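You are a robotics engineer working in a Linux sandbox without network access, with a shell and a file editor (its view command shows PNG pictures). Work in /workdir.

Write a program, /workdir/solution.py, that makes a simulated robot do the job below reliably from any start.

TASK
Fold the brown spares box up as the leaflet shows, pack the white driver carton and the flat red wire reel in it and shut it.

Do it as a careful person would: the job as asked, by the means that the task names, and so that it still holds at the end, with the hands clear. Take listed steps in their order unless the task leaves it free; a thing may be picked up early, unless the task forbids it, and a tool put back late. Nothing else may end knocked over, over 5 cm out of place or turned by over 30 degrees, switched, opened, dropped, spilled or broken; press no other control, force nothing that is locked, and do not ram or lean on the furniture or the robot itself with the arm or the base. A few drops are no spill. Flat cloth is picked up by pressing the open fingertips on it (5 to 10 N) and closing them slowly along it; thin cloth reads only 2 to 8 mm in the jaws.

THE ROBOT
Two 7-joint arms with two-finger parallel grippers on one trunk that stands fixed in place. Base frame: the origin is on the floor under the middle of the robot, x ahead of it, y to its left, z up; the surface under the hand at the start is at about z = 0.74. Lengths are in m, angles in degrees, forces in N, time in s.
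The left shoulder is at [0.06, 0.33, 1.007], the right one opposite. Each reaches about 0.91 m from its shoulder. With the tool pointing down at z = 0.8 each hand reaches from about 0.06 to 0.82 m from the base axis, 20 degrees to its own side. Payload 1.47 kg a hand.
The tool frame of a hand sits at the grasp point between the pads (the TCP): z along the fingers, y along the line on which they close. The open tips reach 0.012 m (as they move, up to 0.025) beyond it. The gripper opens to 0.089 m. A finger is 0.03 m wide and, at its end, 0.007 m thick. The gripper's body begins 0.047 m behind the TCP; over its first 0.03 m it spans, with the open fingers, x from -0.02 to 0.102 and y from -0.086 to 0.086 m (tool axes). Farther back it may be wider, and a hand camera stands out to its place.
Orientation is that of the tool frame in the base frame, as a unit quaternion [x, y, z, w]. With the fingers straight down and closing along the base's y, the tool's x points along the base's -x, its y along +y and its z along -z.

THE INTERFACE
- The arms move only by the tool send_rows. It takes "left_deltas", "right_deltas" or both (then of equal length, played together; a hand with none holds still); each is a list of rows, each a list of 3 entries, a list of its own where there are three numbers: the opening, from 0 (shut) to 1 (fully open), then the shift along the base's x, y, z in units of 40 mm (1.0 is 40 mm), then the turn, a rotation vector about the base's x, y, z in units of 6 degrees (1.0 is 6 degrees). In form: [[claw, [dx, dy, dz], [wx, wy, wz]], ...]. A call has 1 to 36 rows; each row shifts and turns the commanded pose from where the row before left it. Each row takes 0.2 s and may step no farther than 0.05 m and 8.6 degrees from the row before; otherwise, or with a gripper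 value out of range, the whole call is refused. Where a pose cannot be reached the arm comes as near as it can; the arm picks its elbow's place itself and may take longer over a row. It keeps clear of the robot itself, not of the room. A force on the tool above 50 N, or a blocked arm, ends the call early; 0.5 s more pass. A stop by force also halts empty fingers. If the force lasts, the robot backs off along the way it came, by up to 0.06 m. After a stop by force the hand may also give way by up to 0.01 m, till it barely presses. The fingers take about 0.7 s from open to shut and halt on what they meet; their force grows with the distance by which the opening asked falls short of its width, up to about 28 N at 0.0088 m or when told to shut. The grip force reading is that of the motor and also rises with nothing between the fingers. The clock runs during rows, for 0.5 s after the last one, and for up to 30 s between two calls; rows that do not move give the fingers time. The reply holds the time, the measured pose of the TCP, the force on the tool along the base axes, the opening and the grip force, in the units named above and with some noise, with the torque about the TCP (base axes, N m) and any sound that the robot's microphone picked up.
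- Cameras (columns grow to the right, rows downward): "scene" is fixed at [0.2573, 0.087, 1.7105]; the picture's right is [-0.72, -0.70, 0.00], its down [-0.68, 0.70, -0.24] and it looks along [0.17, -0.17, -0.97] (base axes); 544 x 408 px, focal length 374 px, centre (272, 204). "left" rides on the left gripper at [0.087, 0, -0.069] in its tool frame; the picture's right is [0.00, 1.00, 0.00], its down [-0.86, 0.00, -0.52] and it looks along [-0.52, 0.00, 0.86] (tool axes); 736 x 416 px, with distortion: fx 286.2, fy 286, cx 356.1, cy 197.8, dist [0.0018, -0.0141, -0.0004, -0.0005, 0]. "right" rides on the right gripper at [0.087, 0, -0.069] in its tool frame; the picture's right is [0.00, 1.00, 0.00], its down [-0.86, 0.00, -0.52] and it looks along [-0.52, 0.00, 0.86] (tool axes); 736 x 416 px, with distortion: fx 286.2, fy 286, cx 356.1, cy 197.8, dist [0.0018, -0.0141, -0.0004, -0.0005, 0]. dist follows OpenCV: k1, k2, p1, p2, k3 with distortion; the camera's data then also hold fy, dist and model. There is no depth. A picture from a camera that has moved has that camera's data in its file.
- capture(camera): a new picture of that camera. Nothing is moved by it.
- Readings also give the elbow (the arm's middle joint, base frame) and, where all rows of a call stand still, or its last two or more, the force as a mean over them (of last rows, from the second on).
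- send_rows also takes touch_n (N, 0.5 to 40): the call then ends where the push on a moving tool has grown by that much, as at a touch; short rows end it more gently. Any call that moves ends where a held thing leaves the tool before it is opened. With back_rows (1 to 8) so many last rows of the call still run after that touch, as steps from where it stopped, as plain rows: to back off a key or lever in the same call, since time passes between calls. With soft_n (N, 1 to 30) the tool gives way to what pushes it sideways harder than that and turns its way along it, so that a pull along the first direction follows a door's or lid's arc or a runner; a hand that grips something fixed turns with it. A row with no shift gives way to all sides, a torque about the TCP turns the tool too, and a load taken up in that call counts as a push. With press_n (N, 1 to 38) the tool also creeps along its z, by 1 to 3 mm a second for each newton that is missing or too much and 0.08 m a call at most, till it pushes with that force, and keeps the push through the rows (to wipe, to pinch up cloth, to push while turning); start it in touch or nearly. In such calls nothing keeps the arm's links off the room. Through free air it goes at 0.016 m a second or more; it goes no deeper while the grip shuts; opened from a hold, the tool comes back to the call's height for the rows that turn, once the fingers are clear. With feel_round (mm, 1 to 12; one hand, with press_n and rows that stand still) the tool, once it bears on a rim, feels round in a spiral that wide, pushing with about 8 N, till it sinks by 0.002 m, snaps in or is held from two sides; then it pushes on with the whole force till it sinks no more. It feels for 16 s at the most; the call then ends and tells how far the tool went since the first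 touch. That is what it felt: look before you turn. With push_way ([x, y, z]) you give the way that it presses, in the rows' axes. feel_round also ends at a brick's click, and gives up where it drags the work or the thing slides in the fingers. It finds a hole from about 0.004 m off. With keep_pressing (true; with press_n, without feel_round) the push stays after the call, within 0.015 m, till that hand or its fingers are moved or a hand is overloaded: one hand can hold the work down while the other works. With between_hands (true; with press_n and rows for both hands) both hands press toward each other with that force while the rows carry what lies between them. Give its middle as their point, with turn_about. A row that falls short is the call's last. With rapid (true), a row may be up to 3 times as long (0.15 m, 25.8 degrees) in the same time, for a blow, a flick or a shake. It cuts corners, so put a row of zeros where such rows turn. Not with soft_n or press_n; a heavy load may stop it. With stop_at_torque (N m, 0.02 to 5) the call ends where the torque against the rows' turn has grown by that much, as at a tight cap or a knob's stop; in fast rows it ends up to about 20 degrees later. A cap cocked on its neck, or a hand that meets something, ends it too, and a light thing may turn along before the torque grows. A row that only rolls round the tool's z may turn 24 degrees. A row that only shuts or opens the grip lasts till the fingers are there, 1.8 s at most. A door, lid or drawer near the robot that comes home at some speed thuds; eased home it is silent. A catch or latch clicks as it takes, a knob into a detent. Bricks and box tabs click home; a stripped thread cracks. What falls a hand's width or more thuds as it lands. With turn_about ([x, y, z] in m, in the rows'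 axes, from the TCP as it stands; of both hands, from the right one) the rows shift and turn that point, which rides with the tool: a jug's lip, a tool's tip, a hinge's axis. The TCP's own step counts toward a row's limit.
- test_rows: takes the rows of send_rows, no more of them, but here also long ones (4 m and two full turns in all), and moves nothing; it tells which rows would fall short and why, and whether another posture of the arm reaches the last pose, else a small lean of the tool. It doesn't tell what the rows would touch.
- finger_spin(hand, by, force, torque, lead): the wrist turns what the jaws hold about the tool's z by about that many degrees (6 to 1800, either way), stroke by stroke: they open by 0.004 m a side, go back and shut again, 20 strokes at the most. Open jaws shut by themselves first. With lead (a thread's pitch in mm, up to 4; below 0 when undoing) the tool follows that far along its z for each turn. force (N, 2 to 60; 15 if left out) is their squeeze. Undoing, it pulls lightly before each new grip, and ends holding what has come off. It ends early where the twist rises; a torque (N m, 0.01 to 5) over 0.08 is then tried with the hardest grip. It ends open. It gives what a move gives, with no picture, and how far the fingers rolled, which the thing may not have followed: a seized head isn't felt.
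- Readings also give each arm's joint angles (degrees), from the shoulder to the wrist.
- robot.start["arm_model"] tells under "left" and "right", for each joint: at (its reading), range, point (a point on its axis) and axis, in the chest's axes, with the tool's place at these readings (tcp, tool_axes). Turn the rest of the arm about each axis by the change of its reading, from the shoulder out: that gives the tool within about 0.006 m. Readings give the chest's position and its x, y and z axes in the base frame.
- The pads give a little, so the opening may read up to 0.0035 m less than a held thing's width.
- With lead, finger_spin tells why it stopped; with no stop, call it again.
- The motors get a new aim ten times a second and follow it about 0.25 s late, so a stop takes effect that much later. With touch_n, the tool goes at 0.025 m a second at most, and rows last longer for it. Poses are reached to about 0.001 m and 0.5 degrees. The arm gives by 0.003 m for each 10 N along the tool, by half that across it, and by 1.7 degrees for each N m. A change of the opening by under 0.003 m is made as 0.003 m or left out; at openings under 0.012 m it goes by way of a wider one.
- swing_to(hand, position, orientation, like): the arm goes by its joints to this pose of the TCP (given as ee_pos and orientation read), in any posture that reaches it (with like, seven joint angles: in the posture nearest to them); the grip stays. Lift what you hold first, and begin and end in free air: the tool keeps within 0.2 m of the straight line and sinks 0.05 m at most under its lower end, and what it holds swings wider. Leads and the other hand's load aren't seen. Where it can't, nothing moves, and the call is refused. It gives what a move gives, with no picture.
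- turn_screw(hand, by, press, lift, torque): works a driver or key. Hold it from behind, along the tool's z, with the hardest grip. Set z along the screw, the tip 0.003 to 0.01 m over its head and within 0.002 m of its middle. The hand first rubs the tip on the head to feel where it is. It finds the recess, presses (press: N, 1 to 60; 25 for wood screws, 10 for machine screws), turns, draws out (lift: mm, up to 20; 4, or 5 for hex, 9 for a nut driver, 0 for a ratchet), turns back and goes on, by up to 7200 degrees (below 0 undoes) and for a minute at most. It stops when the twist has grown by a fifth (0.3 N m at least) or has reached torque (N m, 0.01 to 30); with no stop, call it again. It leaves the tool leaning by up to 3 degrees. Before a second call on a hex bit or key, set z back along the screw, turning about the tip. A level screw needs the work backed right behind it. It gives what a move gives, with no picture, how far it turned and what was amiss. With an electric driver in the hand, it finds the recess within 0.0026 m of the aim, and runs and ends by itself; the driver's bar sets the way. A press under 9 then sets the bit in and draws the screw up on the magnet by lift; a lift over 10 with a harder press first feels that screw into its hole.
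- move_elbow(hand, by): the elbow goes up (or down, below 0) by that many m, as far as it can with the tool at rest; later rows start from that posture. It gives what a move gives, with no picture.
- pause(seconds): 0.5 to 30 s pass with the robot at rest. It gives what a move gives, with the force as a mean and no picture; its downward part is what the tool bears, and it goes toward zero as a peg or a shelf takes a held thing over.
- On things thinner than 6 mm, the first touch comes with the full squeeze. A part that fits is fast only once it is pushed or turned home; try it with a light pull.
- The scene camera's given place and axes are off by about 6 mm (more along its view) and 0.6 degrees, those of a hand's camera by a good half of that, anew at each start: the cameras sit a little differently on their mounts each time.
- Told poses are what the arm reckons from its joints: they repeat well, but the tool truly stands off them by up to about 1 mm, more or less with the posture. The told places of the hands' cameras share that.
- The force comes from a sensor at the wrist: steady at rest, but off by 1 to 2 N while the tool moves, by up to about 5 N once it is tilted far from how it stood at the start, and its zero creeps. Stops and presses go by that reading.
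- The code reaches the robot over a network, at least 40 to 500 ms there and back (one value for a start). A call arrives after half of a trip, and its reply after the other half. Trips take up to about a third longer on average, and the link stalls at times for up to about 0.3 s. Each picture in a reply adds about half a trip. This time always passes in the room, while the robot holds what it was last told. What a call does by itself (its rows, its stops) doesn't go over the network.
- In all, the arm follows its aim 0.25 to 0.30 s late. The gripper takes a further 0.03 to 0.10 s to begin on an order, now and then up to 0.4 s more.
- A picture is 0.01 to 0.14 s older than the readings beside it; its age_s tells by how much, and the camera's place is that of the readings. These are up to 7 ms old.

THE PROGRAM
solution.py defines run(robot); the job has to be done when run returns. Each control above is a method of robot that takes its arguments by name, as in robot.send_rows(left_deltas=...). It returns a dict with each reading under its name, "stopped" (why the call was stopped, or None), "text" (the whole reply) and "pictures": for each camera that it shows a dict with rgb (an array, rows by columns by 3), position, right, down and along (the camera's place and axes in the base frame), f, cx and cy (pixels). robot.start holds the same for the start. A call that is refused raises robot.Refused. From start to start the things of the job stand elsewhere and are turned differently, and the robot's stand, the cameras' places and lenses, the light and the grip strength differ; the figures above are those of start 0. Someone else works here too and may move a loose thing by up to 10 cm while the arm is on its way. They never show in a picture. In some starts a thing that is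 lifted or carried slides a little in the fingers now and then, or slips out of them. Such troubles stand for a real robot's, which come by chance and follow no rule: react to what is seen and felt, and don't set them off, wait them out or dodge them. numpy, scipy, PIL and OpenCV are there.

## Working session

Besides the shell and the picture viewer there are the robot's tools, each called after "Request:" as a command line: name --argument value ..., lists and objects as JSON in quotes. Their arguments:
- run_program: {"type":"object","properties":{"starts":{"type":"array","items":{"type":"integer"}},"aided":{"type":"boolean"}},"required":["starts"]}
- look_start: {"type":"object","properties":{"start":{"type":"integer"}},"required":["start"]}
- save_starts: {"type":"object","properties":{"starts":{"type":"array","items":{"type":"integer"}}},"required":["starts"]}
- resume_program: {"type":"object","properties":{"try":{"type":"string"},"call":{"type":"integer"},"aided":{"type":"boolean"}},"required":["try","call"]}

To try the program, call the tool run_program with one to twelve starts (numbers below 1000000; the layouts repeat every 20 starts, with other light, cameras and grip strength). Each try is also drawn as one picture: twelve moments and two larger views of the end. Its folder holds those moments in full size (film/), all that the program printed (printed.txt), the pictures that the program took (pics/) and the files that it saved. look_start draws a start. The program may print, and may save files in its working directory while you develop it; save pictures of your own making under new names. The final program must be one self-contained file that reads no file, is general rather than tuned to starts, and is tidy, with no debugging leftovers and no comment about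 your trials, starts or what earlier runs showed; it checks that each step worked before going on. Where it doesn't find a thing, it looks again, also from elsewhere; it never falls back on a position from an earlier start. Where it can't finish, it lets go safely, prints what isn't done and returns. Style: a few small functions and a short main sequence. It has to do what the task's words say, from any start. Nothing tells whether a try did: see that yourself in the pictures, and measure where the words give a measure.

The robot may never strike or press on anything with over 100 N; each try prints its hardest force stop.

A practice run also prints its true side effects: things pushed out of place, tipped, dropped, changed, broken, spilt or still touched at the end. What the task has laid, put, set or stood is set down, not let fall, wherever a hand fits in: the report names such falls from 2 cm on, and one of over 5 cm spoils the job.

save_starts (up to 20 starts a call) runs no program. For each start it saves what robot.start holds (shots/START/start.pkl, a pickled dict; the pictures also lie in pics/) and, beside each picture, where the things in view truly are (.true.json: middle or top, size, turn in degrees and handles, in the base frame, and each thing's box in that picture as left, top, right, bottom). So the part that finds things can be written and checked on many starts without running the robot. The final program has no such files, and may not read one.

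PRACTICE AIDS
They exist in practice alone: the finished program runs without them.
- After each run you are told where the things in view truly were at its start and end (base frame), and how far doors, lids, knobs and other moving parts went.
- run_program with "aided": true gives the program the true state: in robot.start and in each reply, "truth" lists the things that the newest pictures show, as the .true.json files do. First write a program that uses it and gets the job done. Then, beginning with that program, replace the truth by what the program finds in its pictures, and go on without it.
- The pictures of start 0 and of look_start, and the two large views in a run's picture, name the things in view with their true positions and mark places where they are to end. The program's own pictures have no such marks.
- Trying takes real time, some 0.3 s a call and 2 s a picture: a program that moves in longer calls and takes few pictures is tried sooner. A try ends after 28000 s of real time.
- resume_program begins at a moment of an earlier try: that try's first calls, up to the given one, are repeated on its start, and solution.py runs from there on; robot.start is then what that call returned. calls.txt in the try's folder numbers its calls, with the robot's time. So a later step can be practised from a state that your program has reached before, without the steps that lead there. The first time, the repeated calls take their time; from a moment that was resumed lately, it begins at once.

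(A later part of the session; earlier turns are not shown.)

Request:
run_program --starts '[7000,7021,7042,7063]'

```text
start 7000: the program ran to its end; ended at 1120 s after 536 calls; force stops 0; side effects: none; picture: runs/105_start7000/film.png
truly, at the start (base frame, m): brown spares box middle [0.463, -0.128, 0.741], turned 169.0 degrees; white driver carton middle [0.403, 0.142, 0.748], turned -105.0 degrees; brown spares box inside top [0.462, -0.13, 0.743], turned 169.0 degrees; flat red wire reel middle [0.507, 0.115, 0.748], turned -106.0 degrees; brown spares box inner wall middle [0.495, 0.034, 0.741], turned to -0.0 degrees (shut 90.0, open 0.0); brown spares box wall top middle [0.489, 0.005, 0.741], turned to -0.0 degrees (shut 90.0, open 0.0); brown spares box right front ear middle [0.366, -0.004, 0.741], turned to -0.0 degrees (shut 90.0, open 0.0); brown spares box front wall middle [0.483, -0.026, 0.741], turned to -0.0 degrees (shut 90.0, open 0.0); brown spares box back wall middle [0.443, -0.23, 0.741], turned to -0.0 degrees (shut 90.0, open 0.0); blue workshop t-shirt middle [0.628, 0.308, 0.784], its own corners (two of the hem, then the upper outer ends) [[0.722, 0.316, 0.744], [0.618, 0.289, 0.742], [0.708, 0.437, 0.752], [0.697, 0.248, 0.741]], the middle of its top edge [0.517, 0.34, 0.744], 12% lying open; brown spares box lid middle [0.423, -0.327, 0.741], turned to 0.0 degrees (shut 90.0, open 0.0); brown spares box right back ear middle [0.326, -0.206, 0.741], turned to 0.0 degrees (shut 90.0, open 0.0); brown spares box right lid wing middle [0.317, -0.31, 0.741], turned to 0.0 degrees (shut 90.0, open 0.0); brown spares box left front ear middle [0.599, -0.05, 0.741], turned to -0.0 degrees (shut 90.0, open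 0.0); brown spares box left back ear middle [0.56, -0.252, 0.741], turned to 0.0 degrees (shut 90.0, open 0.0); brown spares box left lid wing middle [0.529, -0.352, 0.741], turned to 0.0 degrees (shut 90.0, open 0.0)
truly, at the end (base frame, m): brown spares box middle [0.444, 0.11, 0.741], turned 179.0 degrees; brown spares box wall top middle [0.446, 0.184, 0.797], turned to 88.8 degrees (shut 90.0, open 0.0); brown spares box lid middle [0.444, 0.103, 0.796], turned to 92.7 degrees (shut 90.0, open 0.0); brown spares box lid flap middle [0.446, 0.176, 0.772], turned to 87.0 degrees (shut 90.0, open 0.0); brown spares box inner wall middle [0.446, 0.18, 0.77], turned to 90.5 degrees (shut 90.0, open 0.0); brown spares box front wall middle [0.446, 0.187, 0.769], turned to 89.5 degrees (shut 90.0, open 0.0); brown spares box left lid wing middle [0.532, 0.104, 0.775], turned to 88.1 degrees (shut 90.0, open 0.0); brown spares box right lid wing middle [0.356, 0.109, 0.775], turned to 88.1 degrees (shut 90.0, open 0.0); brown spares box left side middle [0.536, 0.108, 0.769], turned to 89.4 degrees (shut 90.0, open 0.0); brown spares box right side middle [0.352, 0.113, 0.769], turned to 89.4 degrees (shut 90.0, open 0.0); brown spares box back wall middle [0.442, 0.033, 0.769], turned to 87.7 degrees (shut 90.0, open 0.0); blue workshop t-shirt middle [0.628, 0.307, 0.783], its own corners (two of the hem, then the upper outer ends) [[0.722, 0.316, 0.744], [0.618, 0.289, 0.742], [0.707, 0.438, 0.752], [0.697, 0.248, 0.741]], the middle of its top edge [0.517, 0.34, 0.744], 12% lying open; box leaflet middle [0.733, -0.211, 0.873], turned -94.0 degrees
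truly, parts that move: brown spares box inner wall turns from 90 (shut) to 0 (open) degrees: -0 at the start, -7.4 to 110.1 on the way, 90.5 at the end; brown spares box wall top turns from 90 (shut) to 0 (open) degrees: -0 at the start, -0 to 112.4 on the way, 88.8 at the end; brown spares box right front ear turns from 90 (shut) to 0 (open) degrees: -0 at the start, -7.7 to 161.9 on the way, 89.6 at the end; brown spares box front wall turns from 90 (shut) to 0 (open) degrees: -0 at the start, -0.1 to 91.1 on the way, 89.5 at the end; brown spares box back wall turns from 90 (shut) to 0 (open) degrees: -0 at the start, -0.1 to 90.5 on the way, 87.7 at the end; brown spares box lid turns from 90 (shut) to 0 (open) degrees: 0 at the start, -0.4 to 92.7 on the way, 92.7 at the end; brown spares box right back ear turns from 90 (shut) to 0 (open) degrees: 0 at the start, -7.7 to 163.7 on the way, 89.4 at the end; brown spares box right lid wing turns from 90 (shut) to 0 (open) degrees: 0 at the start, 0 to 159.6 on the way, 88.1 at the end
The box is folded, packed and shut.

start 7021: the program ran to its end; ended at 1215 s after 557 calls; force stops 0; side effects: none; picture: runs/105_start7021/film.png
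truly, at the start (base frame, m): brown spares box middle [0.452, -0.155, 0.741], turned 175.0 degrees; white driver carton middle [0.385, 0.108, 0.748], turned 44.0 degrees; brown spares box inside top [0.452, -0.157, 0.743], turned 175.0 degrees; flat red wire reel middle [0.51, 0.082, 0.748], turned -85.0 degrees; brown spares box back wall middle [0.444, -0.259, 0.741], turned to -0.0 degrees (shut 90.0, open 0.0); brown spares box left side middle [0.571, -0.165, 0.741], turned to -0.0 degrees (shut 90.0, open 0.0); brown spares box inner wall middle [0.466, 0.01, 0.741], turned to -0.0 degrees (shut 90.0, open 0.0); brown spares box left back ear middle [0.563, -0.267, 0.741], turned to 0.0 degrees (shut 90.0, open 0.0); brown spares box front wall middle [0.461, -0.051, 0.741], turned to -0.0 degrees (shut 90.0, open 0.0); brown spares box right side middle [0.334, -0.146, 0.741], turned to -0.0 degrees (shut 90.0, open 0.0); brown spares box wall top middle [0.464, -0.021, 0.741], turned to -0.0 degrees (shut 90.0, open 0.0); brown spares box right back ear middle [0.325, -0.248, 0.741], turned to 0.0 degrees (shut 90.0, open 0.0); brown spares box left front ear middle [0.58, -0.063, 0.741], turned to -0.0 degrees (shut 90.0, open 0.0); box leaflet middle [0.723, -0.129, 0.873], turned -84.0 degrees; brown spares box lid middle [0.436, -0.358, 0.741], turned to 0.0 degrees (shut 90.0, open 0.0); brown spares box right front ear middle [0.342, -0.043, 0.741], turned to -0.0 degrees (shut 90.0, open 0.0)
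truly, at the end (base frame, m): brown spares box middle [0.413, 0.11, 0.741], turned -179.0 degrees; brown spares box wall top middle [0.412, 0.183, 0.797], turned to 88.0 degrees (shut 90.0, open 0.0); brown spares box lid middle [0.413, 0.103, 0.795], turned to 93.1 degrees (shut 90.0, open 0.0); brown spares box lid flap middle [0.412, 0.175, 0.771], turned to 86.7 degrees (shut 90.0, open 0.0); brown spares box inner wall middle [0.412, 0.179, 0.77], turned to 91.2 degrees (shut 90.0, open 0.0); brown spares box front wall middle [0.412, 0.187, 0.769], turned to 89.5 degrees (shut 90.0, open 0.0); brown spares box left lid wing middle [0.501, 0.107, 0.774], turned to 88.1 degrees (shut 90.0, open 0.0); brown spares box right lid wing middle [0.326, 0.105, 0.774], turned to 88.1 degrees (shut 90.0, open 0.0); brown spares box left side middle [0.505, 0.111, 0.769], turned to 89.4 degrees (shut 90.0, open 0.0); brown spares box right side middle [0.321, 0.109, 0.769], turned to 89.4 degrees (shut 90.0, open 0.0); brown spares box back wall middle [0.414, 0.032, 0.769], turned to 87.8 degrees (shut 90.0, open 0.0); brown spares box left back ear middle [0.476, 0.037, 0.769], turned to 89.6 degrees (shut 90.0, open 0.0); blue workshop t-shirt middle [0.628, 0.307, 0.783], its own corners (two of the hem, then the upper outer ends) [[0.722, 0.316, 0.744], [0.618, 0.289, 0.742], [0.708, 0.437, 0.752], [0.697, 0.248, 0.741]], the middle of its top edge [0.517, 0.34, 0.744], 12% lying open; box leaflet middle [0.723, -0.129, 0.873], turned -84.0 degrees
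truly, parts that move: brown spares box back wall turns from 90 (shut) to 0 (open) degrees: -0 at the start, -0.3 to 90.5 on the way, 87.8 at the end; brown spares box left side turns from 90 (shut) to 0 (open) degrees: -0 at the start, -0 to 141.8 on the way, 89.4 at the end; brown spares box inner wall turns from 90 (shut) to 0 (open) degrees: -0 at the start, -7.3 to 109.1 on the way, 91.2 at the end; brown spares box left back ear turns from 90 (shut) to 0 (open) degrees: 0 at the start, -14.6 to 159.7 on the way, 89.6 at the end; brown spares box front wall turns from 90 (shut) to 0 (open) degrees: -0 at the start, -0 to 90.9 on the way, 89.5 at the end; brown spares box right side turns from 90 (shut) to 0 (open) degrees: -0 at the start, -0 to 139.3 on the way, 89.4 at the end; brown spares box wall top turns from 90 (shut) to 0 (open) degrees: -0 at the start, -0 to 110.7 on the way, 88 at the end; brown spares box right back ear turns from 90 (shut) to 0 (open) degrees: 0 at the start, -9.6 to 162.9 on the way, 89.5 at the end
The box is folded, packed and shut.

start 7042: the program ran to its end; ended at 1037 s after 552 calls; force stops 0; side effects: none; picture: runs/105_start7042/film.png
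truly, at the start (base frame, m): brown spares box middle [0.468, -0.173, 0.741], turned 174.0 degrees; white driver carton middle [0.354, 0.113, 0.748], turned 61.0 degrees; brown spares box inside top [0.468, -0.175, 0.743], turned 174.0 degrees; flat red wire reel middle [0.468, 0.126, 0.748], turned -73.0 degrees; blue workshop t-shirt middle [0.628, 0.358, 0.784], its own corners (two of the hem, then the upper outer ends) [[0.722, 0.366, 0.744], [0.618, 0.339, 0.742], [0.708, 0.487, 0.752], [0.697, 0.298, 0.741]], the middle of its top edge [0.517, 0.39, 0.744], 12% lying open; brown spares box inner wall middle [0.486, -0.009, 0.741], turned to -0.0 degrees (shut 90.0, open 0.0); brown spares box wall top middle [0.483, -0.039, 0.741], turned to -0.0 degrees (shut 90.0, open 0.0); brown spares box back wall middle [0.457, -0.277, 0.741], turned to -0.0 degrees (shut 90.0, open 0.0); brown spares box right back ear middle [0.339, -0.263, 0.741], turned to 0.0 degrees (shut 90.0, open 0.0); brown spares box right side middle [0.35, -0.161, 0.741], turned to -0.0 degrees (shut 90.0, open 0.0); brown spares box front wall middle [0.479, -0.07, 0.741], turned to -0.0 degrees (shut 90.0, open 0.0); brown spares box right lid wing middle [0.339, -0.367, 0.741], turned to 0.0 degrees (shut 90.0, open 0.0); brown spares box lid middle [0.447, -0.376, 0.741], turned to 0.0 degrees (shut 90.0, open 0.0); brown spares box right front ear middle [0.361, -0.059, 0.741], turned to -0.0 degrees (shut 90.0, open 0.0); brown spares box left front ear middle [0.598, -0.084, 0.741], turned to -0.0 degrees (shut 90.0, open 0.0); brown spares box left back ear middle [0.576, -0.288, 0.741], turned to 0.0 degrees (shut 90.0, open 0.0)
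truly, at the end (base frame, m): brown spares box middle [0.439, 0.113, 0.741], turned -180.0 degrees; brown spares box wall top middle [0.438, 0.186, 0.797], turned to 87.1 degrees (shut 90.0, open 0.0); brown spares box lid middle [0.439, 0.106, 0.795], turned to 93.1 degrees (shut 90.0, open 0.0); brown spares box lid flap middle [0.438, 0.178, 0.771], turned to 86.7 degrees (shut 90.0, open 0.0); brown spares box inner wall middle [0.438, 0.183, 0.77], turned to 92.2 degrees (shut 90.0, open 0.0); brown spares box front wall middle [0.438, 0.19, 0.769], turned to 89.5 degrees (shut 90.0, open 0.0); brown spares box right lid wing middle [0.351, 0.108, 0.774], turned to 88.1 degrees (shut 90.0, open 0.0); brown spares box left side middle [0.531, 0.113, 0.769], turned to 89.4 degrees (shut 90.0, open 0.0); brown spares box right side middle [0.347, 0.112, 0.769], turned to 89.4 degrees (shut 90.0, open 0.0); brown spares box back wall middle [0.439, 0.035, 0.769], turned to 87.8 degrees (shut 90.0, open 0.0); blue workshop t-shirt middle [0.628, 0.358, 0.783], its own corners (two of the hem, then the upper outer ends) [[0.722, 0.366, 0.744], [0.618, 0.339, 0.742], [0.708, 0.487, 0.752], [0.697, 0.298, 0.741]], the middle of its top edge [0.517, 0.39, 0.744], 12% lying open; box leaflet middle [0.724, -0.149, 0.873], turned -93.0 degrees
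truly, parts that move: brown spares box inner wall turns from 90 (shut) to 0 (open) degrees: -0 at the start, -5.9 to 111 on the way, 92.2 at the end; brown spares box wall top turns from 90 (shut) to 0 (open) degrees: -0 at the start, -0 to 110 on the way, 87.1 at the end; brown spares box back wall turns from 90 (shut) to 0 (open) degrees: -0 at the start, -0.4 to 90.5 on the way, 87.8 at the end; brown spares box right back ear turns from 90 (shut) to 0 (open) degrees: 0 at the start, -9.5 to 162.2 on the way, 89.5 at the end; brown spares box right side turns from 90 (shut) to 0 (open) degrees: -0 at the start, -0 to 139.3 on the way, 89.4 at the end; brown spares box front wall turns from 90 (shut) to 0 (open) degrees: -0 at the start, -0.1 to 91.1 on the way, 89.5 at the end; brown spares box right lid wing turns from 90 (shut) to 0 (open) degrees: 0 at the start, 0 to 158.8 on the way, 88.1 at the end; brown spares box lid turns from 90 (shut) to 0 (open) degrees: 0 at the start, -0.4 to 93.1 on the way, 93.1 at the end
The box is folded, packed and shut.

start 7063: the program ran to its end; ended at 1023 s after 535 calls; force stops 0; side effects: none; picture: runs/105_start7063/film.png
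truly, at the start (base frame, m): brown spares box middle [0.41, -0.131, 0.741], turned -179.0 degrees; white driver carton middle [0.314, 0.166, 0.748], turned 118.0 degrees; brown spares box inside top [0.41, -0.133, 0.743], turned -179.0 degrees; flat red wire reel middle [0.443, 0.146, 0.748], turned -95.0 degrees; brown spares box right side middle [0.291, -0.134, 0.741], turned to -0.0 degrees (shut 90.0, open 0.0); brown spares box back wall middle [0.412, -0.236, 0.741], turned to -0.0 degrees (shut 90.0, open 0.0); brown spares box front wall middle [0.408, -0.027, 0.741], turned to -0.0 degrees (shut 90.0, open 0.0); brown spares box right back ear middle [0.293, -0.236, 0.741], turned to 0.0 degrees (shut 90.0, open 0.0); brown spares box right front ear middle [0.289, -0.031, 0.741], turned to -0.0 degrees (shut 90.0, open 0.0); blue workshop t-shirt middle [0.578, 0.358, 0.784], its own corners (two of the hem, then the upper outer ends) [[0.672, 0.366, 0.744], [0.568, 0.339, 0.742], [0.658, 0.487, 0.752], [0.647, 0.298, 0.741]], the middle of its top edge [0.467, 0.39, 0.744], 12% lying open; brown spares box wall top middle [0.407, 0.004, 0.741], turned to -0.0 degrees (shut 90.0, open 0.0); brown spares box left side middle [0.529, -0.129, 0.741], turned to -0.0 degrees (shut 90.0, open 0.0); brown spares box inner wall middle [0.407, 0.034, 0.741], turned to -0.0 degrees (shut 90.0, open 0.0); brown spares box left back ear middle [0.531, -0.231, 0.741], turned to 0.0 degrees (shut 90.0, open 0.0); brown spares box left front ear middle [0.527, -0.026, 0.741], turned to -0.0 degrees (shut 90.0, open 0.0); brown spares box lid middle [0.414, -0.335, 0.741], turned to 0.0 degrees (shut 90.0, open 0.0)
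truly, at the end (base frame, m): brown spares box middle [0.396, 0.112, 0.741], turned -180.0 degrees; brown spares box wall top middle [0.395, 0.185, 0.797], turned to 88.5 degrees (shut 90.0, open 0.0); brown spares box lid middle [0.396, 0.105, 0.795], turned to 93.1 degrees (shut 90.0, open 0.0); brown spares box lid flap middle [0.395, 0.177, 0.771], turned to 86.7 degrees (shut 90.0, open 0.0); brown spares box inner wall middle [0.395, 0.182, 0.77], turned to 90.8 degrees (shut 90.0, open 0.0); brown spares box front wall middle [0.395, 0.189, 0.769], turned to 89.5 degrees (shut 90.0, open 0.0); brown spares box right lid wing middle [0.308, 0.107, 0.774], turned to 88.1 degrees (shut 90.0, open 0.0); brown spares box left lid wing middle [0.484, 0.109, 0.774], turned to 88.1 degrees (shut 90.0, open 0.0); brown spares box right side middle [0.304, 0.111, 0.769], turned to 89.4 degrees (shut 90.0, open 0.0); brown spares box left side middle [0.488, 0.113, 0.769], turned to 89.4 degrees (shut 90.0, open 0.0); brown spares box back wall middle [0.396, 0.034, 0.769], turned to 87.7 degrees (shut 90.0, open 0.0); brown spares box left back ear middle [0.459, 0.039, 0.769], turned to 89.6 degrees (shut 90.0, open 0.0); box leaflet middle [0.67, -0.207, 0.873], turned -88.0 degrees; blue workshop t-shirt middle [0.578, 0.357, 0.783], its own corners (two of the hem, then the upper outer ends) [[0.672, 0.366, 0.744], [0.568, 0.339, 0.742], [0.658, 0.487, 0.752], [0.647, 0.298, 0.741]], the middle of its top edge [0.467, 0.39, 0.744], 12% lying open
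truly, parts that move: brown spares box right side turns from 90 (shut) to 0 (open) degrees: -0 at the start, -0 to 139.2 on the way, 89.4 at the end; brown spares box back wall turns from 90 (shut) to 0 (open) degrees: -0 at the start, -0.3 to 90.5 on the way, 87.7 at the end; brown spares box front wall turns from 90 (shut) to 0 (open) degrees: -0 at the start, -0 to 90.8 on the way, 89.5 at the end; brown spares box right back ear turns from 90 (shut) to 0 (open) degrees: 0 at the start, -9.2 to 162.7 on the way, 89.6 at the end; brown spares box right front ear turns from 90 (shut) to 0 (open) degrees: -0 at the start, -9.3 to 162.3 on the way, 89.6 at the end; brown spares box wall top turns from 90 (shut) to 0 (open) degrees: -0 at the start, -0 to 113.6 on the way, 88.5 at the end; brown spares box left side turns from 90 (shut) to 0 (open) degrees: -0 at the start, -0 to 142.4 on the way, 89.4 at the end; brown spares box inner wall turns from 90 (shut) to 0 (open) degrees: -0 at the start, -8 to 109.8 on the way, 90.8 at the end
The box is folded, packed and shut.
```

```bash
cd /workdir && cat tmp/fin.py; python3 tmp/fin.py tmp/fin105.png 105; ls runs/105_start7000; cat runs/105_start70*/printed.txt
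```

```text
import sys,glob,cv2,numpy as np
rows=[]
for d in sum((sorted(glob.glob(f'/workdir/runs/{p}*')) for p in sys.argv[2:]),[]):
    P=sorted(glob.glob(d+'/pics/*_left.png'),key=lambda p:int(p.split('/')[-1].split('_')[0]))[-2:]
    t=[cv2.imread(p) for p in P]; t=[cv2.resize(i[:,110:630],(325,260)) for i in t]
    r=np.hstack(t); cv2.putText(r,d.split('start')[-1],(4,18),0,0.6,(0,255,255),2); rows.append(r)
if len(rows)%2: rows.append(np.zeros_like(rows[0]))
cv2.imwrite(sys.argv[1],np.vstack([np.hstack(rows[k:k+2]) for k in range(0,len(rows),2)]))
calls.txt
film
film.png
pics
printed.txt
solution.py
The box is folded, packed and shut.
The box is folded, packed and shut.
The box is folded, packed and shut.
The box is folded, packed and shut.
```

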